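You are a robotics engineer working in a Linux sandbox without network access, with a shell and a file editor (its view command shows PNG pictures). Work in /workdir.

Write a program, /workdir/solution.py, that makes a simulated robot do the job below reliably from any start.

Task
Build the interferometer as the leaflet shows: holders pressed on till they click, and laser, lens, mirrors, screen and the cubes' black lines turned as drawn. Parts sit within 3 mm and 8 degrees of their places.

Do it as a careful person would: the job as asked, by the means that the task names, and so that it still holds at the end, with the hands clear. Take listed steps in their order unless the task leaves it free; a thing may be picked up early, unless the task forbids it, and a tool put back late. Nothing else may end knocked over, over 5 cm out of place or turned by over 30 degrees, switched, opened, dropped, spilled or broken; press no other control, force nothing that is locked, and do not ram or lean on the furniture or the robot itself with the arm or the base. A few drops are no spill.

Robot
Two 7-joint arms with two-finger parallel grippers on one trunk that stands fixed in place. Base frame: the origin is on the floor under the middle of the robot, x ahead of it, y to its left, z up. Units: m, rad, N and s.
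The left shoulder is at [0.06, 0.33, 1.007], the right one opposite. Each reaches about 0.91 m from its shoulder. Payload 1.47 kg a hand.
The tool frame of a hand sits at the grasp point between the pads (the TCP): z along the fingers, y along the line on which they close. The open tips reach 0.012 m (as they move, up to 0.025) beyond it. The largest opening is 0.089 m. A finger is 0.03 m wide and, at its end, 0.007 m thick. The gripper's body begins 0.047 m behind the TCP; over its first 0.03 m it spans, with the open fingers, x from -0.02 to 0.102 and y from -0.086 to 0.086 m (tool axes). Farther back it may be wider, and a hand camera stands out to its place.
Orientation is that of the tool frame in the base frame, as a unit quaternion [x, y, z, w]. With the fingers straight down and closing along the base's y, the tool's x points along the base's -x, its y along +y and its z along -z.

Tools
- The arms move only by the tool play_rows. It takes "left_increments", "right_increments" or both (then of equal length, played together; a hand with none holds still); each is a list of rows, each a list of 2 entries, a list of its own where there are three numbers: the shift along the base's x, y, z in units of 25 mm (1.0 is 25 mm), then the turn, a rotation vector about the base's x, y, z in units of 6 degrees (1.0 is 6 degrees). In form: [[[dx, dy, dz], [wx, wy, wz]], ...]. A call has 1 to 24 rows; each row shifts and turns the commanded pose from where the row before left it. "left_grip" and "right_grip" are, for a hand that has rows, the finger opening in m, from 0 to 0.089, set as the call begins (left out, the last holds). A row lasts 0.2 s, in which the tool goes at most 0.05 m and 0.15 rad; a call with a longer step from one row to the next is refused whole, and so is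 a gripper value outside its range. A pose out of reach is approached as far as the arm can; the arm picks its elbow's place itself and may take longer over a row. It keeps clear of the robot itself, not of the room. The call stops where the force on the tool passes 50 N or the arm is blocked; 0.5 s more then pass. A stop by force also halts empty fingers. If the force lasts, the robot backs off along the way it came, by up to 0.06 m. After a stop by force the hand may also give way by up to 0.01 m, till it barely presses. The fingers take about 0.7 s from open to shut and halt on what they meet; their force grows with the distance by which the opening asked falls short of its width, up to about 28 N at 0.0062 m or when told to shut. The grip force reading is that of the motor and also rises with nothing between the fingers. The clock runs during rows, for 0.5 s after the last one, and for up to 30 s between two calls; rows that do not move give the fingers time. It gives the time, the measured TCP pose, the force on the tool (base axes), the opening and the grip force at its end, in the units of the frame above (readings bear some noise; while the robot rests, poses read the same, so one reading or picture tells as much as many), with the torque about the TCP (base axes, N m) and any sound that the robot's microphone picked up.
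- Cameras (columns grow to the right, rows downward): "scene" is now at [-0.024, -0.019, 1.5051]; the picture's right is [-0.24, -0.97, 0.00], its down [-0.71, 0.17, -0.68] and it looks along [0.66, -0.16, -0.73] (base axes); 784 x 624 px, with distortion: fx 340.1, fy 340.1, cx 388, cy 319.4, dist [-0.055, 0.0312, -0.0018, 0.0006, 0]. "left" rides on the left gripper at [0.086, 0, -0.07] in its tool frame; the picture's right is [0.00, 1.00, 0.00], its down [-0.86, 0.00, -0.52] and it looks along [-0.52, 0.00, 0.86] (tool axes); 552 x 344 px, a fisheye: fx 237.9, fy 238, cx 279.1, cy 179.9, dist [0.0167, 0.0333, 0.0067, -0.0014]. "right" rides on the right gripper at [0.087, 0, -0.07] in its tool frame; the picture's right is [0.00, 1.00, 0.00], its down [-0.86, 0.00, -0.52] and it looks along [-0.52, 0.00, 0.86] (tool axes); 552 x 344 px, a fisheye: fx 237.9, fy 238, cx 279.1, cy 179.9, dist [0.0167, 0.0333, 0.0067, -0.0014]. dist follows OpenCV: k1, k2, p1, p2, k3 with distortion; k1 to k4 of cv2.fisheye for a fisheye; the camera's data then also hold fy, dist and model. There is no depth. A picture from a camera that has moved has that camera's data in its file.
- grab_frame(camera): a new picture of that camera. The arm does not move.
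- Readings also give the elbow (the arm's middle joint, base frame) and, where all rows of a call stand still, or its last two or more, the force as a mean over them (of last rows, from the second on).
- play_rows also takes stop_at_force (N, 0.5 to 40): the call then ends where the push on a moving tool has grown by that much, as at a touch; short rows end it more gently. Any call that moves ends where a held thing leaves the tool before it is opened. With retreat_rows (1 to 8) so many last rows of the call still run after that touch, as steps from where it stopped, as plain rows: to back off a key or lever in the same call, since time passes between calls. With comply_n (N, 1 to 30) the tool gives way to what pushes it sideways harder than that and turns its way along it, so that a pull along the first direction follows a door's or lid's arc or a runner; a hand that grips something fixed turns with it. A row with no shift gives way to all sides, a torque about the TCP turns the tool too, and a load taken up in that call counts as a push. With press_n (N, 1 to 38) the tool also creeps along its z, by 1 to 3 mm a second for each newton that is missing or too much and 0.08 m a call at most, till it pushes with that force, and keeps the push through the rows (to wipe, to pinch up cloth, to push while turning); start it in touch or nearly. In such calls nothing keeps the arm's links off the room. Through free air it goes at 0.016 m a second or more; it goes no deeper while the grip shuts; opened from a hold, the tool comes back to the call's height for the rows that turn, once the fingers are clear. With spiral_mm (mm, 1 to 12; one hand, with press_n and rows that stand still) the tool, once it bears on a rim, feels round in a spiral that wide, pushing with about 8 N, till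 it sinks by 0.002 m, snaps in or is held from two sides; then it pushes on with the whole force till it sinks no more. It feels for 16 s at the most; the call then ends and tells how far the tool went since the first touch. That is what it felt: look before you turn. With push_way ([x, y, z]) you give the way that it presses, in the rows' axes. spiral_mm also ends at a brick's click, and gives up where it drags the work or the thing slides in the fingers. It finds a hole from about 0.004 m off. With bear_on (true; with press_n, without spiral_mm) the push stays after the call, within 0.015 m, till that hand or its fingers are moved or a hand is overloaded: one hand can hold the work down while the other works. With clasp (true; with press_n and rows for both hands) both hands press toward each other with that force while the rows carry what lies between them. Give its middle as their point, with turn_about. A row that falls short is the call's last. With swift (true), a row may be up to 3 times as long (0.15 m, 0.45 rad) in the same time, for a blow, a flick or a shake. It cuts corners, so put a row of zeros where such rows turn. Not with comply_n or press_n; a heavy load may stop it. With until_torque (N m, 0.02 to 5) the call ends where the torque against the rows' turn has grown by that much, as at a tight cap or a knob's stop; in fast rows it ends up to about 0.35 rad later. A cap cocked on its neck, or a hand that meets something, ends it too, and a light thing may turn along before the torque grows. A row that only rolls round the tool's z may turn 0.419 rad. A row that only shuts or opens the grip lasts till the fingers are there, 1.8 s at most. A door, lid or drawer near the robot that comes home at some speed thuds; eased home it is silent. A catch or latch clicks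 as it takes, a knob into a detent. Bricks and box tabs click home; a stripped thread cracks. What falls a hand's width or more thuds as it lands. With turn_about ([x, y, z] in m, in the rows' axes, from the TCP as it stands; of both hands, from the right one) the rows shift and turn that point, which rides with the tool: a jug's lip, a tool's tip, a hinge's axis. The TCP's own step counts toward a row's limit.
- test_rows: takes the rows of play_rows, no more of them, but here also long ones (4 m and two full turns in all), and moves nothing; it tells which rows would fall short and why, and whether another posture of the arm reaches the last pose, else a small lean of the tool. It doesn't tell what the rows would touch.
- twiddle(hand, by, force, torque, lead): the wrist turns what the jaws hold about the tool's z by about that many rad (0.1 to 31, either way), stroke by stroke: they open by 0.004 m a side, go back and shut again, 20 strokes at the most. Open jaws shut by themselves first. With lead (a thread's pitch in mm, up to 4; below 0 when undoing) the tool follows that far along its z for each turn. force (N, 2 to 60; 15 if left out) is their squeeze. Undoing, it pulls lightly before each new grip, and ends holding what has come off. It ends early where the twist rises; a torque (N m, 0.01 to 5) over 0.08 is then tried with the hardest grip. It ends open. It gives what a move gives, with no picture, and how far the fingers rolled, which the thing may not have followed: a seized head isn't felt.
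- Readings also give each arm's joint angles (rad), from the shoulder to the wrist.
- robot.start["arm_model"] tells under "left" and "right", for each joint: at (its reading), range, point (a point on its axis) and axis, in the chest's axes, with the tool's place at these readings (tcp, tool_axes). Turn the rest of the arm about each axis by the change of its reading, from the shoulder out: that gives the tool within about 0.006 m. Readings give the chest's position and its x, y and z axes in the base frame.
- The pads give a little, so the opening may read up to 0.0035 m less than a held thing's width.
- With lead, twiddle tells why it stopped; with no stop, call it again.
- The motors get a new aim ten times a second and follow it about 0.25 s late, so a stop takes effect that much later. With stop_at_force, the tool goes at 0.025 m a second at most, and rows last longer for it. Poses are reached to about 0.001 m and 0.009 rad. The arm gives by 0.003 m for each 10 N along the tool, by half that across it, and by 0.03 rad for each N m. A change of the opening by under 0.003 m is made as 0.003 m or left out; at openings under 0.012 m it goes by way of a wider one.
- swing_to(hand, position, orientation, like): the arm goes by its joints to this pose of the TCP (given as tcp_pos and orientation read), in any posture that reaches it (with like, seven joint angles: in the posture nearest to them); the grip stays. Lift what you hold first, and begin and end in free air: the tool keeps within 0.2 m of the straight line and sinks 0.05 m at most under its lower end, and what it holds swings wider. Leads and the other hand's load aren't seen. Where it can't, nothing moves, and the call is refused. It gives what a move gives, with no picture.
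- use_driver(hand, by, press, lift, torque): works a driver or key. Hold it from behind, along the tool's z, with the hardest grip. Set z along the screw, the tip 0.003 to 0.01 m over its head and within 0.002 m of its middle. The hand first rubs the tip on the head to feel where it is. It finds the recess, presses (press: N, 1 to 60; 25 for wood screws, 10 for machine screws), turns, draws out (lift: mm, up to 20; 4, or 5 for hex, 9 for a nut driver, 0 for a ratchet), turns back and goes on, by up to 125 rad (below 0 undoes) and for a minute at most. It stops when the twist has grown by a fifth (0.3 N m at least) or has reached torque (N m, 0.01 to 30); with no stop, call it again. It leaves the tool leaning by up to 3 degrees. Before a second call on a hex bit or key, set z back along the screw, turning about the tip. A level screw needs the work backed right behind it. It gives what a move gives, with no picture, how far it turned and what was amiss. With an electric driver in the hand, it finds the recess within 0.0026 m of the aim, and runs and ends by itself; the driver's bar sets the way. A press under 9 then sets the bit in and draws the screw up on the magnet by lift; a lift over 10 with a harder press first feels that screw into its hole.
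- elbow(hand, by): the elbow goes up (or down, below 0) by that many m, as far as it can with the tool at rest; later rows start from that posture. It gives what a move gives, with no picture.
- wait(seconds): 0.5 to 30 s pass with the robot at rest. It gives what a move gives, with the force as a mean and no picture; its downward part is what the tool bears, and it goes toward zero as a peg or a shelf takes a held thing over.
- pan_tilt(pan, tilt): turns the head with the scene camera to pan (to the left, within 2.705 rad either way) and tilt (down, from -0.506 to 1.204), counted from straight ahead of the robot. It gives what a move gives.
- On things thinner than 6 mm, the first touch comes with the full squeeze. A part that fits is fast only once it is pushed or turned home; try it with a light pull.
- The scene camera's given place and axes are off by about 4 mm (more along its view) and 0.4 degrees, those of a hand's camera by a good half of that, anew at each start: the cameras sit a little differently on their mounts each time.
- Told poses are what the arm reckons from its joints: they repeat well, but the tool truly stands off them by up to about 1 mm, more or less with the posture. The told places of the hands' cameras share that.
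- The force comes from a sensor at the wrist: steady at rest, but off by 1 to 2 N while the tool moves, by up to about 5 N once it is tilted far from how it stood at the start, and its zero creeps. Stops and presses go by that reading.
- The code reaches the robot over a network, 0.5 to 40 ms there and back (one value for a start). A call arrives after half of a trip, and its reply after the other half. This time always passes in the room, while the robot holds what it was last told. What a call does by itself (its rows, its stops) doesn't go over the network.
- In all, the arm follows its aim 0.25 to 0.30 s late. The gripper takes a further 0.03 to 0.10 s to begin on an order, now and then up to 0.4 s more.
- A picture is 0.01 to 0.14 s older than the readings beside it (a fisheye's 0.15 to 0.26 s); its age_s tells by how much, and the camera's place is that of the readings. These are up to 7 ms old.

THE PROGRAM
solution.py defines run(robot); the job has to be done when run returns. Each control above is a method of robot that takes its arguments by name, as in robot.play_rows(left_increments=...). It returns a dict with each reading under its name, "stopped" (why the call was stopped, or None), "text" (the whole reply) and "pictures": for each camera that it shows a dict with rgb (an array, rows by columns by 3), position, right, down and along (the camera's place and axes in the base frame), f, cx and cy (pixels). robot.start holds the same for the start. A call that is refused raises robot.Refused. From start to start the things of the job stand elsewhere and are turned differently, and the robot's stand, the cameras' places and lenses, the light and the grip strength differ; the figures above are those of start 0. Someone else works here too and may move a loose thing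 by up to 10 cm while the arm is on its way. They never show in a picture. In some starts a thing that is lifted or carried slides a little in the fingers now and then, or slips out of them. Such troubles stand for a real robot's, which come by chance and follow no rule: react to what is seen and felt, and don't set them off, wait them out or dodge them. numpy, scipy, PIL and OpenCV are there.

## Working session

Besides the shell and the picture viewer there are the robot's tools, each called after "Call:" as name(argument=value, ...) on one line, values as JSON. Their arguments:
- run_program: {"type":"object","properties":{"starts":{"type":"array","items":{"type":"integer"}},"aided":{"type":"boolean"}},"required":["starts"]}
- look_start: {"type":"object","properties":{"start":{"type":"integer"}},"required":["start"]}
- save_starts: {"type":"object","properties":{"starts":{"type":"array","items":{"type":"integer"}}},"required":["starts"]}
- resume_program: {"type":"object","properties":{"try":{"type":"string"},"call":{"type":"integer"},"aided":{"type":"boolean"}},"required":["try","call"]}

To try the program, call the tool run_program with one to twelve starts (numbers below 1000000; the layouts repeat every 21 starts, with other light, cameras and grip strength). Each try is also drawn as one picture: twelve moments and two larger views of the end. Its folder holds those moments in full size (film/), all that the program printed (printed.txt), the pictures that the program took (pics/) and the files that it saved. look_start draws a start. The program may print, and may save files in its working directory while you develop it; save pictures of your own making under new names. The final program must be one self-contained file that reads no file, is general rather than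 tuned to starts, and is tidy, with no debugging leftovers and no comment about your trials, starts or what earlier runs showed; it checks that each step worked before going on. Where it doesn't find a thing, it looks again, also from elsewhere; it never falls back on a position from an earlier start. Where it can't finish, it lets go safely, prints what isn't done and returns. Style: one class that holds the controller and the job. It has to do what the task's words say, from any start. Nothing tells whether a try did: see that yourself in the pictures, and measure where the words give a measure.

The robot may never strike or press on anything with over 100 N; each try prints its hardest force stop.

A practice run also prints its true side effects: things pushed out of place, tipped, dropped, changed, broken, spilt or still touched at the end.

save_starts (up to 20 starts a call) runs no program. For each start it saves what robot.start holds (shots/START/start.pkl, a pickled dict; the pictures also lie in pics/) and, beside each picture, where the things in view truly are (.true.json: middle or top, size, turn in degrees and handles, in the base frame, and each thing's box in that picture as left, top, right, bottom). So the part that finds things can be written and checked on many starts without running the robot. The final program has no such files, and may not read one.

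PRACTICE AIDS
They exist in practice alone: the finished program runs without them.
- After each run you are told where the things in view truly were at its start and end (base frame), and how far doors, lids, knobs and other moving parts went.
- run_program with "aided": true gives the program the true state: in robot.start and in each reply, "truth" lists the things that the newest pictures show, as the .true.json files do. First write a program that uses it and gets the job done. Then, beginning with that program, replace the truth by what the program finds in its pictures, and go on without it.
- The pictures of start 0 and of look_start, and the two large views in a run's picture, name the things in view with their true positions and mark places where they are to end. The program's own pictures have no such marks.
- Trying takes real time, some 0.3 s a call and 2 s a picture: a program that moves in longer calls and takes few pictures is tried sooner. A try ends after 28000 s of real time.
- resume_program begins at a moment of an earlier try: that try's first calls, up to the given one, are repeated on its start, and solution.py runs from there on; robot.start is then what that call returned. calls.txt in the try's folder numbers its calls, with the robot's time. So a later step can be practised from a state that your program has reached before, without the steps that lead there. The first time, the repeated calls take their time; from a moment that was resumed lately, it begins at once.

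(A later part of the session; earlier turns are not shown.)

```bash
cd /workdir && sed -n 520,1170p dev/core.py | cut -c1-110 | head -c 29000
```

```text
    """How well a picture's grain runs along edges that have these normals, from -1 to 1."""
    x, y = normals[..., 0], normals[..., 1]
    return (x * x - y * y) * grain[..., 0] + 2 * x * y * grain[..., 1]


def marking(model, pose, views, things):
    """How clearly a part's marks show where a pose has them, from 0 to 1."""
    found, weight = UNMARKED * 0.3, 0.3
    points, normals = put(pose, model.marks[:, :3]), model.marks[:, 3] @ pose[:3, :3].T
    for view in views if len(points) else ():
        eye, pixels = view.pose[:3, 3], project(view, points)
        weights = np.maximum((unit(eye - points[:, 0]) * normals).sum(1) - 0.2, 0)
        weights[hidden(points[:, 0], eye, aimed(view, things, points[0, 0]).blinds)
                | ~in_frame(view, pixels).all(1)] = 0
        on, one, other = np.log(sample(view.image, pixels) + 25).transpose(1, 0, 2)
        found += weights @ np.sqrt(np.clip(((one - on) * (other - on)).mean(1) / 0.2 ** 2, 0, 1))
        weight += weights.sum()
    return found / weight


def likeness(model, pose, views, shifts=np.zeros((1, 3))):
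    """How well edges and colours agree with a part at a pose, for each of some small shifts.

    It runs from 0 to nearly 1, and is 0 where too little of the part would show.
    """
    def swept(rows):
        points = put(pose, rows[:, :3])
        pixels = project(view, points)
        slopes = (project(view, points[:, None] + MM * np.eye(3)) - pixels[:, None]) / MM
        return pixels[:, None] + shifts @ slopes

    scores = []
    for view in views:
        edges, spots, share = showing(model, pose, view)
        if share < 0.25:
            continue
        _, normals, lengths = outline(view, pose, edges)
        edge = lengths @ with_grain(normals[:, None], sample(view.grain, swept(edges)))
        areas = np.sqrt(spots[:, 6])
        colour = areas @ has_colour(sample(view.tint, swept(spots)), spots[:, None, 7:])
        scores.append(np.sqrt(np.maximum(edge, 0) / lengths.sum())
                      * (colour / areas.sum()) ** view.colour_weight)
    return np.mean(scores, 0) if scores else np.zeros(len(shifts))


def best_match(model, poses, views, reach):
    """The score and pose of the best match among the poses, each shifted by up to `reach`."""
    step = norm(put(poses[0], model.contact) - views[0].pose[:3, 3]) / 170
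    shifts = lattice(np.arange(-np.ceil(reach / step), np.ceil(reach / step) + 1) * step)
    scores = np.array([likeness(model, pose, views, shifts) for pose in poses])
    i, j = np.unravel_index(scores.argmax(), scores.shape)
    return scores[i, j], shifted(poses[i], shifts[j])


def find_edges(view, pixels, normals, reach):
    """The offset of the nearest clear edge along each normal, and a weight for it."""
    offsets = np.arange(-reach - 0.75, reach + 0.8, 0.25)
    values = sample(view.image, pixels[:, None] + offsets[:, None] * normals[:, None])
    slope, offsets = norm(values[:, 4:] - values[:, :-4]), offsets[3:-3]
    before, here, after = slope[:, :-2], slope[:, 1:-1], slope[:, 2:]
    peaks = (here > before) & (here >= after)
    index = (peaks * np.sqrt(here) * np.exp(-(offsets / reach) ** 2)).argmax(1)
    at = np.arange(len(index)), index
    a, b, c = before[at], here[at], after[at]
    fine = np.clip(0.125 * (a - c) / np.minimum(a - 2 * b + c, -1e-6), -0.25, 0.25)
    return offsets[index] + fine, peaks[at] * np.minimum(b / (4 + 0.08 * values.mean((1, 2))), 1)


def fit_part(model, pose, views, spread, axes=np.eye(3), expected=None):
    """Draws a part's pose onto the edges in some views.

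    spread tells by how many mm and degrees, along and about the axes (columns) through the part's
    contact point, it may differ from the expected pose.
    """
    expected = pose if expected is None else expected
    pivot = pose_of(put(expected, model.contact))
    pivot[:3, :3] = axes
    scale = np.array(spread) * np.repeat([MM, DEG], 3)

    def posed(change):
        return pivot @ pose_of(*np.split(change * scale, 2)) @ inverse(pivot) @ expected

    start = inverse(pivot) @ pose @ inverse(expected) @ pivot
    change = np.r_[start[:3, 3], turn_of(start)] / scale
    for reach in (3, 2.5, 2, 2, 1.5, 1.5):
        rows = [np.zeros((1, 8))]
        for view in views:
            edges = showing(model, posed(change), view)[0]
            if len(edges) < 12:
                continue
            pixels, normals, lengths = outline(view, posed(change), edges)
            offsets, clarity = find_edges(view, pixels, normals, reach)
            moved = project(view, np.array([put(posed(change + nudge), edges[:, :3])
                                            for nudge in 0.01 * np.eye(6)]))
            rows.append(np.c_[((moved - pixels) * normals).sum(2).T / 0.01, offsets,
                              clarity * lengths])
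        rows = np.vstack(rows)
        slopes, offsets, weights, step = rows[:, :6], rows[:, 6], rows[:, 7], np.zeros(6)
        for _ in range(4):
            trust = weights / (1 + ((offsets - slopes @ step) / (0.4 * reach)) ** 2) / 0.8 ** 2
            step = np.linalg.solve(slopes.T * trust @ slopes + np.eye(6),
                                   slopes.T @ (trust * offsets) - change)
        change = change + step
    return posed(change)


# ---------------------------------------------------------------- the board

def search_board(view, level, yaws):
    """A rough pose of the board, from its pale plate and its red beams seen from above."""
    cell, half = 4 * MM, 52
    xs, ys = np.arange(0.25, 1.15, cell), np.arange(-0.9, 0.45, cell)
    pixels = project(view, np.stack(np.broadcast_arrays(xs[:, None], ys, level), -1))
    tint = sample(view.tint, pixels) * in_frame(view, pixels)[..., None]
    plate = has_colour(tint, WHITE)
    beams = np.clip(tint[..., 0] - 0.42, 0, 0.2) * 5 * (cv2.blur(plate, (7, 7)) > 0.4)
    seen = cv2.GaussianBlur(np.dstack([plate, beams]).astype(np.float32), (0, 0), 1)
    best = -1, None
    for yaw in yaws:
        def cells(points):
            flat = put(upright((0, 0, 0), yaw), np.c_[points, np.zeros(len(points))])
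            return np.int32((flat[:, 1::-1] / cell + half) * 16)

        sketch = np.zeros((2, 2 * half + 1, 2 * half + 1), np.float32)
        corners = np.array([(-1, -1), (1, -1), (1, 1), (-1, 1)]) * BOARD_SIZE / 2
        cv2.fillConvexPoly(sketch[0], cells(corners), 1, shift=4)
        for ends in BEAMS:
            cv2.polylines(sketch[1], [cells(np.array([STUDS[e] for e in ends]) * MM)], False, 3,
                          shift=4)
        scores = cv2.matchTemplate(seen, np.dstack(sketch), cv2.TM_CCOEFF_NORMED)
        i, j = np.unravel_index(scores.argmax(), scores.shape)
        if scores[i, j] > best[0]:
            best = scores[i, j], upright((xs[i + half], ys[j + half], level), yaw)
    return best[1]


def find_dots(view, board, reach, dots=DOTS):
    """Those dots of the board's grid that show clean, and their pixels."""
    patch = lattice(np.arange(-9, 9.1, 0.6) * MM)
    radius, grey = norm(patch), view.image.mean(2)
    ring = (radius > 4.6 * MM) & (radius < 7 * MM)
    places = dots.copy()
    for limit in (reach, 5 * MM, 4.4 * MM):
        values = sample(grey, project(view, put(board, places[:, None] + patch)))
        ground = np.median(values[:, ring], axis=1) + 1e-3
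        ink = np.clip(0.9 - values / ground[:, None], 0, 1) * (radius < limit)
        places += ink @ patch / (ink.sum(1)[:, None] + 1e-6)
    pixels = project(view, put(board, places))
    clean = ((values[:, ring].std(1) < 0.065 * ground) & (ink.max(1) > 0.12) & (ground > 30)
             & in_frame(view, pixels))
    return dots[clean], pixels[clean]


def is_off_by_rows(view, board):
    """Whether the board's rim or its red beams show that a pose is off by whole rows of dots."""
    pixels = project(view, put(board, DOTS))
    bare = has_colour(sample(view.tint, pixels), BENCH_COLOUR) * sample(view.open, pixels)
    dots, pixels = find_dots(view, board, 5 * MM, NO_DOTS)
    if (bare > 0.5).sum() > 4 or (norm(project(view, put(board, dots)) - pixels) < 1).sum() > 2:
        return True
    shifts = lattice(np.arange(-4, 5) * 25 * MM)[:, None, None]
    across = np.array([0, 1, -1])[:, None] * (X - Y) * 6 * MM
    pixels = project(view, put(board, shifts + BEAM_POINTS[:, None] + across))
    red = sample(view.tint, pixels)[..., 0]
    line = np.clip((red[..., 0] - red[..., 1:].max(2)) / 0.2, 0, 1) * (red.min(2) > 0.2)
    scores = (line * sample(view.open, pixels).min(2)).sum(1)
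    return scores.max() > 1.2 * scores[len(scores) // 2] + 16


def fit_board(view, board, reaches=(7 * MM, 5 * MM)):
    """The board's pose in a view from a near guess, or None where its marks don't bear that out."""
    scale = np.array([8 * MM, 8 * MM, 3 * MM, 0.4 * DEG, 0.4 * DEG, 3 * DEG])
    for reach in reaches:
        dots, pixels = find_dots(view, board, reach)
        if len(dots) < 10:
            return None

        def misfit(change):
            trial = board @ pose_of(*np.split(change * scale, 2))
            return np.r_[(project(view, put(trial, dots)) - pixels).ravel() / 0.15, change]

        fit = least_squares(misfit, np.zeros(6), loss='soft_l1')
        board = board @ pose_of(*np.split(fit.x * scale, 2))
    close = norm(project(view, put(board, dots)) - pixels) < 0.6
    return None if close.sum() < max(10, 0.7 * len(dots)) or is_off_by_rows(view, board) else board


def fit_mount(views, board, felt_height=None):
    """The hand camera's true offset from its told place, and the board's pose, from views of it."""
    def unpack(guess):
        return (pose_of(guess[:3] * MM, guess[3:6] * DEG),
                board @ upright(guess[6:9] * MM, guess[9] * DEG))

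    def misfit(guess):
        error, level_board = unpack(guess)
        terms = [guess[:3] / 2.5, guess[3:6] / 0.25]
        if felt_height is not None:
            terms.append([(level_board[2, 3] - felt_height) / (0.3 * MM)])
        for view in views:
            gap = inverse(view.told @ error) @ level_board @ inverse(view.board) @ view.pose
            far = max(1, (view.pose[2, 3] - board[2, 3]) / 0.25) ** 2
            terms += [gap[:3, 3] / (0.5 * MM * far), turn_of(gap) / (0.1 * DEG * far)]
        return np.concatenate(terms)

    return unpack(least_squares(misfit, np.zeros(10)).x)


# ---------------------------------------------------------------- things on the table

# How many mm and degrees a part may be off, along and about x, y and z.
RESTING, SEATED = (6, 6, 0.5, 0.3, 0.3, 8), (0.7, 0.7, 3, 0.5, 0.5, 8)
LEANING, GRIPPED = (4, 4, 4, 5, 5, 5), (0.7, 0.3, 0.7, 0.3, 0.7, 1)
WORKSPACE = np.stack(np.broadcast_arrays(
    np.arange(0.38, 1.06, 3 * MM)[:, None], np.arange(-0.85, 0.35, 3 * MM), 0.0), -1)


def colour_map(views, bounds, level):
    """How well the views agree on a colour, over the workspace at a level."""
    points = WORKSPACE + level * Z
    total, count = np.zeros((2,) + points.shape[:-1])
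    for view in views:
        pixels = project(view, points)
        clear = sample(view.open, pixels)
        total += clear * has_colour(sample(view.tint, pixels), bounds)
        count += clear
    return total / np.maximum(count, min(len(views), 2))


def large_patches(mask):
    """The places of the workspace that lie in large connected patches of a mask."""
    _, labels, stats, _ = cv2.connectedComponentsWithStats(np.uint8(mask))
    return np.float32(WORKSPACE[(labels > 0) & (stats[labels, cv2.CC_STAT_AREA] > 600)][:, :2])


def bench_outline(views, level):
    top = colour_map(views, BENCH_COLOUR, level)
    return cv2.convexHull(large_patches(cv2.blur(top, (3, 3)) > 0.5))


def leaflet_points(views, board, level):
    """Points on the leaflet, which leans back from the long white edge behind the board."""
    behind = put(inverse(board), WORKSPACE)[..., 1] > BOARD_SIZE[1] / 2 + 0.03
    paper = large_patches(behind & (colour_map(views, WHITE, level) > 0.4))
    if not len(paper):
        return np.zeros((0, 3))
    corners = cv2.approxPolyDP(cv2.convexHull(paper), 0.008, True)[:, 0]
    sides, back = np.roll(corners, -1, 0) - corners, board[:3, 1]
    front = np.argmax(np.abs(sides @ board[:2, 0]) - 2 * (corners + sides / 2) @ back[:2])
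    edge = corners[front] + np.linspace(-0.03, 1.03, 50)[:, None] * sides[front]
    rise = np.arange(0, 0.3, 0.01)[:, None, None] * (Z + 0.25 * back)
    return (np.c_[edge, np.full(len(edge), level)] + rise).reshape(-1, 3)


def colour_peaks(views, bounds, level):
    """Places on a level where a patch of a colour shows, the clearest first."""
    match = cv2.GaussianBlur(colour_map(views, bounds, level), (0, 0), 1.3)
    peaks = match > np.maximum(0.3, 0.6 * maximum_filter(match, 7))
    return spread_out(WORKSPACE[peaks][np.argsort(-match[peaks])] + level * Z, 0.018)


def colour_clouds(views, bounds, floor):
    """Places over a floor that lie amid a patch of a colour in all views, the clearest first."""
    levels = floor + np.arange(4, 110, 8) * MM
    match = np.array([cv2.GaussianBlur(colour_map(views, bounds, z), (0, 0), 3) for z in levels])
    amid = match > np.maximum(0.15, 0.88 * maximum_filter(match.max(0), 11))
    return (WORKSPACE + levels[:, None, None, None] * Z)[amid][np.argsort(-match[amid])]


def spun(model, pose, angles):
    """A part's pose, turned about the vertical by each of some angles in degrees."""
    return [turned(pose, put(pose, model.middle), angle * DEG * Z) for angle in angles]


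def locate(model, pose, views, things, reach, swing, spread=RESTING):
    """The score and pose of the best match within `reach` and `swing` degrees of a pose."""
    rim = pose[2, 3] + model.sink if model in RACKED and is_standing(pose) else 0.0
    views = [aimed(view, things, put(pose, model.middle), rim) for view in views]
    if abs(pose[2, 2]) > 0.99:
        swing = min(swing, 180 / model.ways) if model.ways else 0
    poses = spun(model, pose, np.arange(-swing, swing + 1, 10))
    score, pose = best_match(model, poses, views, reach)
    if score < 0.2:
        return score, pose
    pose = best_match(model, spun(model, pose, (-5, -2.5, 0, 2.5, 5)), views, 2 * MM)[1]
    pose = fit_part(model, pose, views, spread)
    return likeness(model, pose, views)[0], pose


def stances(model, seat):
    """The poses of a part in a seat: a slide may lean, and a mirror may face the wrong way."""
    leans = {SCREEN.name: (3.5, -3.5, 7, -7), MIRROR.name: (8, -8)}.get(model.name, ())
    return (spun(model, seat, (0, 180) if model is MIRROR else [0])
            + [seat @ pose_of(turn=lean * DEG * X) for lean in leans])


def locate_seated(model, seat, views, things):
    """The score and pose of the best match for a part in a seat. Its marks must not belie it."""
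    matches = [locate(model, pose, views, things, 0.002, 20, SEATED)
               for pose in stances(model, seat)]
    score, pose = max(matches, key=lambda match: match[0] - 50 * norm((match[1] - seat)[:2, 3]))
    return score * (model is SCREEN or marking(model, pose, views, things) > 0.8 * UNMARKED), pose


def locate_held(model, taken, width, view, caution):
    """The pose of a part between the pads: as it was taken, unless it has clearly slid or swung.

    It goes by the edges clear of the pads, and little by colour, as the faces glare so close up.
    """
    pivot, across, matches = put(taken, model.contact), view.hand[:3, 1], [(LIKE, taken)]
    aside = np.abs(put(inverse(view.hand) @ taken, model.edges[:, :3])[:, 1])
    model = changed(model, edges=model.edges[np.abs(aside - width / 2) > 1.2 * MM])
    view = changed(view, colour_weight=0.25)
    ahead, shifts = unit(np.cross(across, Z)), np.arange(-2, 2, 0.5)[:, None] * MM * Z
    for slide, swing, _ in lattice(np.arange(0, 37, 4) * MM, np.arange(-16, 17, 4) * DEG):
        pose = shifted(turned(taken, pivot, swing * across), -slide * Z)
        if slide or swing:
            pose = shifted(pose, shifts[likeness(model, pose, [view], shifts).argmax()])
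        pose = fit_part(model, pose, [view], GRIPPED, np.c_[ahead, across, np.cross(ahead, across)])
        doubt = caution * (0.08 * bool(slide or swing) + 2 * slide + 1.2 * abs(swing))
        matches.append((likeness(model, pose, [view])[0] - doubt, pose))
    return best_of(matches)[1]


def rough_likeness(model, places, turns, views, blur):
    """The likeness for many places of a part's middle and turns of it, whatever may hide it."""
    def mean(which, values, weights):
        return (np.bincount(which, values * weights, len(places))
                / (np.bincount(which, weights, len(places)) + 1e-6))

    def pixels_of(which, points):
        arms = np.einsum('nij,nj->ni', matrices[which], points - model.middle)
        return project(view, places[which] + arms)

    def values_at(image, pixels):
        columns, rows = np.clip(pixels + 0.5, 0, np.array(image.shape[1::-1]) - 1).astype(int).T
        return image[rows, columns]

    edges, spots, matrices, total = model.edges[::3], model.spots[::2], turns.as_matrix(), 0
    for view in views:
        sight = unit(turns.inv().apply(view.pose[:3, 3] - places))
        one, other = sight @ edges[:, 6:9].T > 0, sight @ edges[:, 9:12].T > 0
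        which, shown = np.nonzero(np.where(edges[:, 12] > 0, one != other, one | other))
        pixels = pixels_of(which, edges[shown, :3])
        run = pixels_of(which, edges[shown, :3] + edges[shown, 3:6]) - pixels
        grain = values_at(cv2.GaussianBlur(view.grain, (0, 0), blur), pixels)
        edge = mean(which, with_grain(unit(run)[:, ::-1] * [-1, 1], grain), norm(run))
        areas = sight @ spots[:, 3:6].T * spots[:, 6]
        which, shown = np.nonzero(areas > 0)
        tint = values_at(view.tint, pixels_of(which, spots[shown, :3]))
        colour = mean(which, has_colour(tint, spots[shown, 7:]), np.sqrt(areas[areas > 0]))
        total += np.sqrt(np.maximum(edge, 0.01)) * colour
    return total


def guess_poses(model, places, floor, views, chance):
    """Likely poses of a part that may lie anyhow over a floor, with its middle near some places.

    Of many guesses, the better ones are varied and compared again, ever more finely.
    """
    def over_floor(places, turns):
        depths = (turns.as_matrix()[:, 2] @ (model.middle - model.corners).T).max(1)
        return np.c_[places[:, :2], np.maximum(places[:, 2], floor + depths - MM)]

    count = 6000
    rests = Rotation.from_matrix(chance.choice(model.rests, count)[:, :3, :3])
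    leans = chance.normal(size=(count, 3)) * chance.choice([0, 10, 30], (count, 1)) * DEG
    spins = chance.uniform(0, 2 * np.pi, (count, 1)) * Z
    turns = Rotation.from_rotvec(spins) * Rotation.from_rotvec(leans) * rests
    places = over_floor(chance.choice(places, count), turns)
    scores = rough_likeness(model, places, turns, views, 4)
    for count, blur in ((240, 3.5), (120, 3), (80, 2.5), (60, 2), (40, 1.5), (30, 1), (20, 0.7)):
        best = np.repeat(np.argsort(-scores)[:count], 24)
        change = chance.normal(size=(len(best), 6)) * blur
        change[::24] = 0
        turns = Rotation.from_rotvec(change[:, 3:] * 2.5 * DEG) * turns[best]
        places = over_floor(places[best] + change[:, :3] * MM, turns)
        scores = rough_likeness(model, places, turns, views, blur)
        best = scores.reshape(count, 24).argmax(1) + 24 * np.arange(count)
        places, turns, scores = places[best], turns[best], scores[best]
    return [pose_of(*guess) @ pose_of(-model.middle) for guess in zip(places, turns.as_rotvec())]


def levelled(model, pose):
    """A part's pose, tilted into the nearest way in which it rests on a level floor."""
    up = max((pose[:3, :3] @ rest[2, :3] for rest in model.rests), key=Z.dot)
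    return turned(pose, put(pose, model.middle), Rotation.align_vectors(Z, up)[0].as_rotvec())


def locate_anyhow(model, places, floor, views, things, chance):
    """The pose of the best match near some places, for a part that may lie anyhow."""
    def merit(pose):
        length = sum(outline(view, pose, showing(model, pose, view)[0])[2].sum() for view in sights)
        return likeness(model, pose, sights)[0] * length ** 0.3 * (1 + 0.003 * pose[2, 2])

    def is_possible(pose):
        return put(pose, model.corners)[:, 2].min() > floor - 6 * MM

    sights, guesses = [aimed(view, things, places.mean(0)) for view in views], []
    for _ in range(3):
        guesses += guess_poses(model, places, floor, views, chance)
        pose = max((fit_part(model, guess, sights, LEANING) for guess in guesses), key=merit)
        places, flips = [put(pose, model.middle)], list(pose @ flips_about(model.middle))
        guesses = list(filter(is_possible, flips + [levelled(model, flip) for flip in flips]))
        if likeness(model, pose, sights)[0] < 0.7 * LIKE:
            break
    return max(guesses, key=merit, default=pose)


def right_way_round(model, pose, views, things, former):
    """Of the poses that give a part the same outline, the one that its marks bear out.

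    Where they don't tell, it is taken to stand, or else to have turned least from a former pose.
    """
    def merit(twin):
        return (marking(model, twin, views, things) + 0.1 * is_standing(twin)
                + 0.01 * np.trace(inverse(former) @ twin))

    return max(pose @ model.twins, key=merit)


def credit(model, pose, views, things):
    """A match's likeness, lessened where much of it would be hidden or inside other things.

    The screen is so plain that it resembles many a thing, and has to show its cross.
    """
    sights = [aimed(view, things, put(pose, model.middle)) for view in views]
    shown = np.mean([showing(model, pose, view)[2] for view in sights])
    spots = model.spots[model.spots[:, 2] >= model.sink * is_standing(pose)]
    core, inside = put(pose, spots[:, :3] - 2 * MM * spots[:, 3:6]), False
    for thing in things:
        planes = moved_planes(thing.pose, thing.kind.planes)
        inside |= (planes[..., :3] @ core.T < planes[..., 3:]).all(1).any(0)
    score = likeness(model, pose, sights)[0]
    if model is SCREEN:
        score *= min(1, 1.4 * score) * min(1, 0.2 + 1.5 * marking(model, pose, views, things))
    return score * min(1, shown / 0.6) * max(0, 1 - 5 * np.mean(inside))


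def best_of(matches):
    return max(matches, key=lambda match: match[0], default=(0, None))


def masked(view, bench, things):
    """The view, with some things and all that is beyond the table's points counted as covered."""
    mask, pixels = np.zeros_like(view.open), project(view, bench)
    patches = [(pixels[norm(pixels - view.centre) < 400], 1)]
    for pixels, value in patches + [(project(view, points_of([thing])), 0) for thing in things]:
        if len(pixels):
            cv2.fillConvexPoly(mask, cv2.convexHull(np.int32(pixels)), value)
    return changed(view, open=view.open * mask)


def loose_part(model, pose):
    """A part on the table. Once it is built in, `step` holds its entry of the leaflet."""
    return Record(kind=model, pose=pose, step=None)


def search_parts(model, views, floor, things, allowed):
    """What looks like a kind of part standing on a floor at allowed places, the best first."""
    def free(place, others):
        return allowed(place) and all(
            norm((place - other.pose[:3, 3])[:2]) > 0.028 for other in others)

    def hindrance(view):
        around = project(view, peak + 0.025 * np.array([0 * X, X, Y, -X, -Y]))
        return norm(view.pose[:3, 3] - peak) / (sample(view.open, around).mean() ** 2 + 0.01)

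    def merit(match):
        return match[0] + 0.5 * marking(model, match[1], views, things)

    matches, parts = [], []
    for peak in colour_peaks(views, model.colour, floor + model.contact[2]):
        if free(peak, things):
            best = sorted(views, key=hindrance)[:3]
            matches.append(locate(model, upright((*peak[:2], floor), 0), best, things, 0.014, 180))
    for score, pose in sorted(matches, key=merit, reverse=True):
        if score > LIKE and free(pose[:3, 3], things + parts):
            parts.append(loose_part(model, pose))
    return parts


def points_of(things):
    return np.vstack([np.zeros((0, 3))] + [put(t.pose, t.kind.edges[:, :3]) for t in things])


def settled(part):
    """A part's pose, made quite upright if it stands."""
    if not is_standing(part.pose):
        return part.pose
    contact = part.kind.contact
    return upright(put(part.pose, contact), yaw_of(part.pose)) @ pose_of(-contact)


# ---------------------------------------------------------------- the arm

UPPER_ARM, FOREARM, FOREARM_SLANT = 0.2977, 0.3512, 12.75 * DEG
WRIST_BACK, WRIST_ASIDE, FULL_STRETCH = 0.2468, 0.076, 0.64
PAD_SPOTS = lattice(np.arange(-14, 15) * MM, np.r_[1:6, 6:17:2] * MM).T[:2]
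LEANS = np.array([hand_pose(0 * Z, 0, lean * DEG) for lean in range(0, 360, 6)])


def posture(shoulder, hand):
    """With the elbow up: the wrist's distance from the shoulder, its bend and its roll."""
    fingers = hand[:3, 2]
    flange = hand[:3, 3] - WRIST_BACK * fingers - shoulder
    forearm = unit(flange * [1, 1, 0])
    for _ in range(4):
        aside = unit(forearm - (forearm @ fingers) * fingers)
        wrist = flange - WRIST_ASIDE * aside
        stretch, line = norm(wrist), unit(wrist)
        dip = FOREARM_SLANT + np.arccos(min(
            (stretch ** 2 + FOREARM ** 2 - UPPER_ARM ** 2) / (2 * stretch * FOREARM), 1))
        forearm = np.cos(dip) * line + np.sin(dip) * unit(line[2] * line - Z)
    bend = np.arccos(forearm @ fingers) * np.sign(aside[:2] @ flange[:2])
    return stretch, bend, np.arctan2(aside @ hand[:3, 1], aside @ hand[:3, 0])


def strain(shoulder, hand):
    """How awkward a pose is for the arm: 0 is easy, infinite is out of the question."""
    stretch, bend, roll = posture(shoulder, hand)
    if stretch > FULL_STRETCH or bend < 10 * DEG or abs(roll) > 160 * DEG:
        return np.inf
    return (max(0, stretch - 0.620) / 0.01 + max(0, 28 - bend / DEG) / 6
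            + (abs(roll) / np.pi) ** 2)


def clearance(hand, opening, points):
    """The least gap between the hand and some points, as it comes straight down to a pose."""
    points = points[(norm(points - hand[:3, 3]) < 0.3) & (points[:, 2] > hand[2, 3] - 0.045)]
    boxes = hand_boxes(opening)
    local = put(inverse(hand), np.vstack([points - drop * Z for drop in (0, 0.012, 0.03, 0.055)]))
    local = local[(np.abs(local - [0.03, 0, -0.14]) < [0.09, 0.11, 0.18]).all(1)]
    beyond = np.abs(local[:, None] - boxes.mean(1)) - (boxes[:, 1] - boxes[:, 0]) / 2
    return norm(np.maximum(beyond, 0)).min(initial=1.0)


def by_cost(options, *tolls):
    """The options that can be afforded, the cheapest first, with some tolls added to their cost.

    A toll is a function of an option, and is only worked out where it matters.
    """
    queue = sorted((option.cost, i, 0) for i, option in enumerate(options))
    while queue and queue[0][0] < np.inf:
        cost, i, paid = heapq.heappop(queue)
        if paid < len(tolls):
            heapq.heappush(queue, (cost + tolls[paid](options[i]), i, paid + 1))
        else:
            yield changed(options[i], cost=cost)


def holds_at(hand, width, cost):
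    """The holds with the hand at a pose in a part's frame: opening amply, or just enough."""
    return [Record(hand=hand, width=width, opening=width + play, cost=cost + more, stopover=None)
            for play, more in ((14 * MM, 0), (7 * MM, 3)) if width + play < WIDE_OPEN]


def grasps(model):
    """The holds on a standing part, with the pads on its contact point."""
    holds = []
    for lean in np.arange(0, 46, 2.5) * DEG:
        past = (model.contact[2] - model.tips - 15 * MM * np.sin(lean)) / np.cos(lean)
        for heading, width in model.grips:
            hand = hand_pose(model.contact, heading, lean) @ pose_of((past - tip_length(width)) * Z)
            holds += holds_at(hand, width, lean / (8 * DEG))
    return holds


def pad_places(handle, hand, rests):
    """Shifts a hand at a part's handle so that the pads cover that, and nothing wider.

    rests tells for each pose of the part how far below the handle the fingers may reach. Gives
    poses of the hand in the part's frame, each with how far within the pads the handle then is:
    the best of all, the best with the fingers kept high, and that with them kept to either side.
    """
    (x, past), width = PAD_SPOTS, handle.width
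    margins, low = np.minimum(15 * MM - np.abs(x), past) - 0.01 * np.abs(x), False
    for pose, depth in rests:
        aside, across, along = -(pose @ hand)[2, :3]
        reach = x * aside + past * along + 15 * MM * abs(aside)
        margins[reach + (width / 2 + 7 * MM) * abs(across) > min(depth, 17 * MM)] = 0
        low |= reach > 5 * MM
    wider = put(inverse(hand), handle.wider)[..., None]
    margins[((np.abs(wider[:, 0] - x) < 17.5 * MM) & (wider[:, 2] < past + 2.5 * MM)).any(0)] = 0
    best = {np.argmax(margins * choice) for choice in (1, ~low, x > 9 * MM, x < -9 * MM)}
    return [(hand @ po
```

```bash
cd /workdir && sed -n 1,480p dev/p3.py
```

```text
# ---------------------------------------------------------------- the job

REST = [[0.0, 0.0, 0.0], [0.0, 0.0, 0.0]]
TRIES = 30  # at most, for one entry of the leaflet
MISSES = 15  # at most, without a good grip between them
STOPOVER_COST = 8
SIDES = 'left', 'right'
PARKING = {'left': (0.33, 0.48, 1.1), 'right': (0.45, -0.6, 1.05)}
HOME = {side: hand_pose((0.66, y, 1.05), 0, 20 * DEG) for side, y in zip(SIDES, (0.27, -0.27))}
OVERVIEW = [(-0.25, 0.02), (-0.03, -0.15), (0.28, -0.08), (0.24, 0.1)]  # in the board's frame


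class Builder:
    """Drives the robot and builds the interferometer. A step that fails raises RuntimeError."""

    def __init__(self, robot):
        self.robot = robot
        self.reading = robot.start
        self.shoulders = {side: np.add(robot.start['arm_model'][side]['point'][1],
                                       robot.start['chest position']) for side in SIDES}
        self.side = 'left'
        self.aim = self.hand()
        self.tare = np.zeros(3)
        self.mount_errors = {side: np.eye(4) for side in SIDES}
        self.level = BENCH_HEIGHT
        self.board = self.bench = None
        self.leaflet = np.zeros((0, 3))
        self.parts, self.sockets, self.lost = [], [], []
        self.held = self.hold = self.grip = self.first_grip = None
        self.misses = 0
        self.chance = np.random.default_rng(0)

    # ------------------------------------------------------------ moving

    @property
    def shoulder(self):
        return self.shoulders[self.side]

    def read(self, name):
        """A reading of the arm that is at work."""
        return np.array(self.reading[f'{self.side}_{name}'])

    def play(self, rows, opening=None, **options):
        options[f'{self.side}_increments'] = rows
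        if opening:
            options[f'{self.side}_grip'] = float(min(opening, WIDE_OPEN))
        self.reading = self.robot.play_rows(**options)

    def hand(self):
        turn = Rotation.from_quat(self.read('orientation'))
        return pose_of(self.read('tcp_pos'), turn.as_rotvec())

    def force(self):
        return self.read('force') - self.tare

    def bearing(self, place):
        return np.arctan2(*(place - self.shoulder)[1::-1])

    def move(self, *goals, stride=0.04, opening=None, touch=None, rests=1):
        """Takes the hand through some poses. Tells whether it got there without a stop."""
        poses = [self.aim]
        for goal in goals:
            for pose in path_between(poses[-1], goal, self.shoulder, stride):
                poses += path_between(poses[-1], within_reach(self.shoulder, pose), self.shoulder,
                                      0.048, 0.145)
            poses.append(poses[-1])
        poses = poses[:-1] + poses[-1:] * rests
        options = {'stop_at_force': touch} if touch else {}
        for first in range(0, len(poses) - 1, 24):
            batch = poses[first:first + 25]
            rows = list(map(row_between, batch, batch[1:]))
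            self.play(rows, None if self.held else opening, **options)
            self.aim = batch[-1]
            if self.reading['stopped'] or not (is_near(self.aim, self.hand(), gap=0.015)
                                               or norm(self.force()) > 8):
                self.aim = self.hand()
                return False
        return True

    def go(self, *goals, **how):
        """A move through free air, which has to arrive."""
        if not self.move(*goals, **how):
            raise RuntimeError(self.reading['stopped'] or 'the arm fell short')
        error = inverse(self.aim) @ self.hand()
        share = 0.5 if norm(error[:3, 3]) < 2.5 * MM else 0.9
        self.aim = self.aim @ pose_of(share * error[:3, 3], share * turn_of(error))

    def go_exactly(self, goal, tolerance=0.8 * MM, **how):
        for _ in range(3):
            error = inverse(goal) @ self.hand()
            if norm(error[:3, 3]) > tolerance or norm(turn_of(error)) > tolerance / 0.1:
                self.go(goal, **how)

    def set_fingers(self, opening):
        self.play([REST] * 3, opening)

    def others(self, part=None):
        return [other for other in self.parts if other is not part and other is not self.held]

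    def raised(self, hand, lowest):
        """A pose over the hand's at which something, now at the height `lowest`, clears all."""
        tops = [part.pose[2, 3] + part.kind.height * max(0, part.pose[2, 2])
                for part in self.others()]
        return shifted(hand, max(0, max(tops + [self.level + 0.085]) + 0.015 - lowest) * Z)

    def lowest(self, hand):
        """The lowest height of the hand at a pose, with what it holds."""
        points = corners_of(hand_boxes(0.03))
        if self.held:
            points = np.vstack([points, put(self.grip, self.held.kind.corners)])
        return put(hand, points)[:, 2].min()

    def clear(self, hand):
        """A pose over the hand's at which the hand and what it holds are above all things."""
        return self.raised(hand, self.lowest(hand))

    def swing_home(self):
        """Swings the arm to a pose high over the table, with its elbow up."""
        home = HOME[self.side]
        self.reading = self.robot.swing_to(
            hand=self.side, position=home[:3, 3].tolist(), like=[0, 0, 0, 1.6, 0, 1.3, 0],
            orientation=Rotation.from_matrix(home[:3, :3]).as_quat().tolist())
        self.aim = self.hand()

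    def unwind(self):
        """Gets the arm out of a twisted posture, well above the table."""
        height = HOME[self.side][2, 3]
        self.move(shifted(self.aim, (height - self.aim[2, 3]) * Z), stride=0.025)
        if self.hand()[2, 3] > height - 0.05:
            self.swing_home()

    def use_arm(self, side):
        """Has an arm at work over the table, and the other one parked beside the robot."""
        if side != self.side:
            place, roll = PARKING[self.side], heading_of(self.aim) - self.bearing(self.aim[:3, 3])
            self.move(self.clear(self.aim), hand_pose(place, self.bearing(place) + roll))
            self.side = side
            self.aim = self.hand()
            self.swing_home()

    def travel(self, goal, **how):
        """Up, across and down to a pose. A hand that leans far straightens up for the way."""
        if not self.held and np.abs(self.read('joint angles'))[[2, 4]].max() > 80 * DEG:
            self.unwind()
        ends = [self.aim, goal]
        way = [self.clear(end) for end in ends]
        if max(end[2, 2] for end in ends) > -np.cos(47 * DEG):
            way[1:1] = [self.clear(hand_pose(end[:3, 3], heading_of(end))) for end in way]
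        way = [pose for pose in way if not any(np.allclose(pose, end, atol=MM) for end in ends)]
        self.go(*way, goal, rests=3, **how)
        self.tare = self.read('force')

    def ease(self):
        """Takes the push off the hand, which stays where it is."""
        for _ in range(3):
            if norm(self.force()) > 3:
                self.move(self.hand(), stride=0.006)

    # ------------------------------------------------------------ looking

    def look(self):
        """A view from where the hand is. It also follows the board, where that shows."""
        picture = self.robot.grab_frame(camera=self.side)['pictures'][self.side]
        view = make_view(picture, self.hand(), self.read('width'), self.mount_errors[self.side])
        top, view.board, yaws = self.level + BOARD_THICKNESS, None, np.arange(-180, 180, 2.5) * DEG
        if self.board is not None:
            view.board = fit_board(view, upright((*self.board[:2, 3], top), yaw_of(self.board)))
            yaws = yaws[np.abs(wrap(yaws - yaw_of(self.board))) < 45 * DEG]
        if view.board is None:
            view.board = fit_board(view, search_board(view, top, yaws), (9 * MM, 7 * MM, 5 * MM))
        if view.board is not None:
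            self.set_board(view.board)
        return view

    def set_board(self, board):
        for part in self.parts:
            if part.step:
                part.pose = board @ inverse(self.board) @ part.pose
        self.board = board

    def look_at(self, place, distance=0.27, swing=0.0, slant=False):
        """A view of a place from above or aslant, with the hand turned by `swing` from ahead."""
        def stand(back, lean):
            hand = hand_pose(place + back * inward, heading, lean * DEG)
            return Record(hand=self.clear(hand @ pose_of(-CAMERA - distance * sight)),
                          cost=30 * back + lean / 100)

        def trouble(option):
            return (min(strain(self.shoulder, option.hand), 99)
                    + 99 * (clearance(option.hand, WIDE_OPEN, self.leaflet) < 0.03))

        sight = unit(np.array([-0.6, 0, 0.8] if slant else [-0.3, 0, 0.95]))
        inward, heading = unit((self.shoulder - place) * [1, 1, 0]), self.bearing(place) + swing
        stands = [stand(back, lean) for back in np.arange(0, 0.4, 0.02)
                  for lean in range(0 if slant else 10, 46, 5)]
        self.travel(next(by_cost(stands, trouble)).hand, opening=WIDE_OPEN)
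        return self.look()

    def look_around(self, place):
        """Close views of a place, aslant from three sides and from above."""
        side = np.sign(wrap(heading_of(self.aim) - self.bearing(place))) or 1
        offset = self.chance.uniform(-25, 25)
        return [self.look_at(place, 0.19, (side * swing + offset) * DEG, slant)
                for swing, slant in ((115, True), (50, False), (0, True), (-115, True))]

    def on_board(self, x, y, z=0.0):
        return put(self.board, np.array([x, y, z]))

    def find_board(self):
        """Finds the board from high above. Gives the view that shows it."""
        for aside in (0, 0.17, -0.15):
            self.travel(shifted(HOME[self.side], aside * Y), opening=WIDE_OPEN)
            view = self.look()
            if view.board is not None:
                return view
        raise RuntimeError('the board was not found')

    def calibrate(self):
        """Measures how the camera sits on the hand, by the board's dots and a touch of its top."""
        self.use_arm('right')
        views = [self.find_board()]
        board = upright(self.board[:3, 3], yaw_of(self.board))
        for swing in (-100, 100, 0):
            hand = hand_pose(put(board, np.array([0, -0.05, 0.16])),
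                             yaw_of(board) + (90 + swing) * DEG)
            self.go(hand, rests=3)
            views.append(self.look())
        if any(view.board is None or norm((view.board - board)[:3, 3]) > 0.015 for view in views):
            raise RuntimeError('the views of the board disagree')
        seen = fit_mount(views, board)[1][2, 3]
        top = shifted(hand, (seen + tip_length(0.02) - hand[2, 3]) * Z)
        self.go(shifted(top, 0.01 * Z), opening=0.02)
        missed = self.move(shifted(top, -0.012 * Z), stride=0.002, touch=3)
        felt = self.hand()[2, 3] - tip_length(0.02)
        self.go(shifted(hand, -0.04 * Z), opening=WIDE_OPEN, rests=3)
        if missed or self.look().board is None or norm((self.board - board)[:3, 3]) > 0.015:
            raise RuntimeError('the board was not felt where it was seen')
        self.mount_errors['right'], self.board = fit_mount(views, board, felt)
        self.level = self.board[2, 3] - BOARD_THICKNESS
        for view in views:
            view.pose = view.told @ self.mount_errors['right']
        return views

    def is_on_board(self, points, margin=0.0):
        return (np.abs(put(inverse(self.board), points)[..., :2]) < BOARD_SIZE / 2 + margin).all(-1)

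    def bench_margin(self, place):
        """How far a place is within the table's edge."""
        return cv2.pointPolygonTest(self.bench, tuple(map(float, place[:2])), True)

    def floor_under(self, points):
        """The height of the table, the board or a rack's plate under some points."""
        floor = BOARD_THICKNESS * self.is_on_board(points)
        for socket in self.sockets:
            local = (points - socket.pose[:3, 3]) @ socket.pose[:3, :2]
            on_plate = (np.abs(local) < -socket.kind.corners[0, :2]).all(-1)
            floor = np.maximum(floor, RACK_FLOOR * on_plate)
        return self.level + floor

    def loose(self, model):
        return [part for part in self.parts if part.kind is model and not part.step]

    def missing(self, model):
        return (sum(step.kind is model for step in STEPS)
                - sum(part.kind is model for part in self.parts))

    def search(self, model, views):
        """Adds what the views show of a kind's missing parts, standing beside the board."""
        mirrors = np.array([part.pose[:2, 3] for part in self.loose(MIRROR)])

        def allowed(place):
            if model is SCREEN and len(mirrors) and norm(mirrors - place[:2]).min() > 0.13:
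                return False
            return self.bench_margin(place) > 0.008 and not self.is_on_board(place)

        floor = self.level + (RACK_FLOOR if model in RACKED else 0)
        self.parts += search_parts(model, views, floor, self.parts, allowed)[:self.missing(model)]

    def survey(self, views):
        """Looks over the table around the board, and from further sides while parts are missing."""
        for swing in (0, 70 * DEG, -70 * DEG):
            views = views + [self.look_at(self.on_board(*spot), swing=swing) for spot in OVERVIEW]
            if self.bench is None:
                self.bench = bench_outline(views, self.level)
                self.leaflet = leaflet_points(views, self.board, self.level)
            for model in KINDS:
                if self.missing(model):
                    self.search(model, views)
            if not any(self.missing(model) for model in KINDS):
                break
        self.sockets = [self.socket_of(part) for part in self.parts if part.kind in RACKED]

    def socket_of(self, part):
        """The socket in which a part stands. The racks lie about the same way as the board."""
        yaw = yaw_of(self.board) + wrap(yaw_of(part.pose) - yaw_of(self.board), 90 * DEG)
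        return Record(kind=SOCKETS[part.kind.name], pose=upright(part.pose[:3, 3], yaw))

    def lose(self, part):
        """Notes that a part has to be looked for."""
        self.parts = [other for other in self.parts if other is not part]
        self.lost.insert(0, part)

    def free_sockets(self, model):
        """The poses in the racks that would take a kind of part and are empty."""
        return [socket.pose for socket in self.sockets if socket.kind is SOCKETS.get(model.name)
                and not any(norm((p.pose - socket.pose)[:3, 3]) < 0.01 for p in self.others())]

    def can_rest(self, model, pose):
        """Whether a part at a pose is borne by something, and not sunk into the table or board."""
        points = put(pose, model.edges[:, :3])
        heights = points[:, 2] - self.floor_under(points)
        gaps = KDTree(points_of(self.others() + self.sockets)).query(points)[0]
        return np.mean(heights < -6 * MM) < 0.2 and min(heights.min(), gaps.min()) < 8 * MM

    def match_anyhow(self, model, guesses, views, place, radius):
        """The score and pose of the best match near a place: at some guesses, or lying anyhow."""
        def rated(pose):
            pose = right_way_round(model, pose, views, things, guesses[0])
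            return credit(model, pose, views, things) * (1 + self.can_rest(model, pose)) / 2, pose

        things, bench = self.others() + self.sockets, self.bench_spots(0.01, 0)
        cloud = colour_clouds([masked(view, bench, self.others()) for view in views], model.colour,
                              self.level)
        cloud = cloud[norm((cloud - place)[:, :2]) < radius]
        cloud = cloud[KDTree(self.leaflet).query(cloud)[0] > 0.02]
        best = best_of(rated(locate(model, pose, views, self.others(), 0.01, 180)[1])
                       for pose in guesses if norm((put(pose, model.middle) - place)[:2]) < radius)
        for middle in sorted(spread_out(cloud, 0.04), key=lambda point: norm(point - place))[:16]:
            near = cloud[norm(cloud - middle) < 0.04]
            best = best_of([best, rated(locate_anyhow(
                model, near, self.floor_under(near).min(), views, things, self.chance))])
            if best[0] > 2 * LIKE:
                break
        return best

    def examine(self, model, guesses, place):
        """Looks for a part around a place, and again from close by if it lies off the middle."""
        for radius in (0.16, 0.04):
            score, pose = self.match_anyhow(model, guesses, self.look_around(place), place, radius)
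            if score < 0.7 * LIKE or norm((put(pose, model.middle) - place)[:2]) < 0.03:
                break
            guesses, place = [pose], put(pose, model.middle)
        return score, pose

    def bench_spots(self, gap, margin):
        spots = lattice(np.arange(0.38, 1.06, gap), np.arange(-0.85, 0.35, gap)) + self.level * Z
        return spots[[self.bench_margin(spot) > margin for spot in spots]]

    def find(self, step):
        """Looks for a part that has gone: where it was last seen, then all over the table.

        Now and then, after several misses, it looks on past a match, which may be a false one.
        """
        model, best = step.kind, (LIKE, None)
        lost = [part for part in self.lost if part.kind is model]
        guesses = [part.pose for part in lost]
        for seat in [self.drawn(step)] + self.free_sockets(model):
            guesses += stances(model, seat)
        places = [np.array([*middle_of(part)[:2], self.level + 0.02]) for part in lost]
        if not self.loose(model):
            nearest = (places or [self.board[:3, 3]])[0]
            spots = np.array(sorted(self.bench_spots(0.04, 0.06), key=lambda s: norm(s - nearest)))
            places += spread_out(spots, 0.17)[len(places[:1]):]
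        for place in places:
            best = best_of([best, self.examine(model, guesses, place)])
            if best[0] > (2.2 if self.misses % 5 == 4 else 1.3) * LIKE:
                break
        if best[1] is not None:
            self.parts.append(loose_part(model, best[1]))
            found = min(lost, key=lambda part: norm((part.pose - best[1])[:2, 3]), default=None)
            self.lost = [part for part in self.lost if part is not found]
        elif not self.loose(model):
            self.misses += 3

    # ------------------------------------------------------------ planning

    def stack(self, stud):
        """What has been built on a stud, from the holder up."""
        return sorted((part for part in self.parts if part.step and part.step.stud == stud),
                      key=lambda part: part.pose[2, 3])

    def undone(self):
        return [step for step in STEPS if not any(part.step is step for part in self.parts)]

    def drawn(self, step, spin=0.0):
        """The pose that the leaflet gives to a step's part, turned on by `spin`."""
        height = sum(below.kind.seat for below in STEPS[:STEPS.index(step)]
                     if below.stud == step.stud)
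        place = self.on_board(*np.multiply(STUDS[step.stud], MM)) + height * Z
        return upright(place, yaw_of(self.board) + step.turn + spin)

    def obstacles(self, part):
        """Points on all that the hand must keep clear of while it handles a part."""
        rim = np.linspace(-1, 1, 61)[:, None, None] * np.array([X, X, Y, Y]) + [Y, -Y, X, -X]
        edge = put(self.board, rim.reshape(-1, 3) * [*BOARD_SIZE / 2, 0]) - 4 * MM * Z
        racks = points_of(self.sockets)
        racks = racks[racks[:, 2] > self.level + RACK_FLOOR + 3 * MM]
        parts = [changed(other, pose=self.drawn(other.step)) if other.step else other
                 for other in self.others(part)]
        return np.vstack([self.leaflet, edge, racks, points_of(parts)])

    def effort(self, pose, hold, points):
        """How hard it is to have a part at a pose with a hold, and to open the fingers there."""
        hand = pose @ hold.hand
        effort = max(strain(self.shoulder, h) for h in (hand, self.raised(hand, pose[2, 3])))
        if effort == np.inf:
            return effort
        corners = corners_of(hand_boxes(hold.opening))
        heights = put(hand, corners)[:, 2] - self.floor_under(put(hand, corners))
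        if (heights < np.where(corners[:, 2] < -0.03, 5 * MM, -MM)).any():
            return np.inf
        own = norm((points - pose[:3, 3])[:, :2]) < 0.033
        own &= (points[:, 2] < pose[2, 3] + 0.032) & self.is_seated(pose)
        least = 2 * MM / (1 + self.misses)
        if clearance(hand, hold.width, points[own]) < 0.4 * least:
            return np.inf
        gap = clearance(hand, hold.opening, points[~own])
        return np.inf if gap < least else effort + (max(0, 12 * MM - gap) / (4 * MM)) ** 2

    def is_seated(self, pose):
        """Whether a part at a pose stands in a rack or on another part."""
        return is_standing(pose) and pose[2, 3] > self.level + 3 * MM

    def best_spin(self, step, hold, points):
        """Of the turns that look as drawn, the one that is easiest to reach, after its effort."""
        return min((self.effort(self.drawn(step, spin), hold, points), spin)
                   for spin in np.linspace(0, 2 * np.pi, step.kind.ways or 12, endpoint=False))

    def easiest(self, holds, start, points, *tolls):
        """Holds on a part at a pose, the easiest first. After a miss, chance has a say in that."""
        return by_cost(holds, lambda hold: self.chance.uniform(0, self.misses),
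                       lambda hold: self.effort(start, hold, points), *tolls)

    def shortlist(self, holds, start, points, count=16):
        return list(islice(one_of_each_turn(self.easiest(holds, start, points), 'hand'), count))

    def plan_fit(self, step, start, points):
        """The best hold with which a part goes straight to its place, or None."""
        holds = []
        if is_standing(start):
            holds = grasps(step.kind)
        elif step.kind in TOPPLING:
            holds = pinches(step.kind, (start, self.drawn(step)), self.floor_under, exact=True)
        return next(self.easiest(holds, start, points,
                                 lambda hold: self.best_spin(step, hold, points)[0]), None)

    def free_spots(self, points):
        """Places with room around them, off the table's edge and in easy reach, the best first."""
        spots = self.bench_spots(0.02, 0.04)
        spots = spots[~self.is_on_board(spots, 0.04)]
        room = KDTree(np.vstack([points, points_of(self.lost)])[:, :2]).query(spots[:, :2])[0]
        reach = np.maximum(*(norm((spots - self.shoulders[side])[:, :2])
                             for side in ('right', self.side)))
        margins = [self.bench_margin(spot) for spot in spots]
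        merit = (np.minimum(room, 0.09) + (room > 0.05) + 0.5 * np.minimum(margins, 0.12)
                 + (reach < 0.76) - 0.3 * np.abs(reach - 0.52))
        return spread_out(spots[np.argsort(-merit)], 0.08)[:4]

    def resting_places(self, step, points):
        """For each way that a step's part can rest, the poses in which it may be set down."""
        model, spots = step.kind, self.free_spots(points)
        for rest in model.rests:
            places = [shifted(rest, spot - put(rest, model.height / 2 * Z) * [1, 1, 0])
                      for spot in spots]
            angles = range(0, 360, 180 if model is SCREEN and is_standing(rest) else 30)
            if model in TOPPLING and is_standing(rest):
                sockets = sorted(self.free_sockets(model),
                                 key=lambda pose: norm(pose[:3, 3] - self.shoulder))
                places = [self.drawn(step)] + sockets[:3]
            yield [turned(place, put(place, model.height / 2 * Z), angle * DEG * Z)
                   for place in places for angle in angles]

    def stopovers(self, holds, goals, points):
        """For each goal in reach, the best of some holds, with that goal as its stopover."""
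        plans = [next(by_cost([changed(hold, stopover=goal) for hold in holds],
                              lambda hold: self.effort(hold.stopover, hold, points)), None)
                 for goal in goals]
        return list(filter(None, plans))
```

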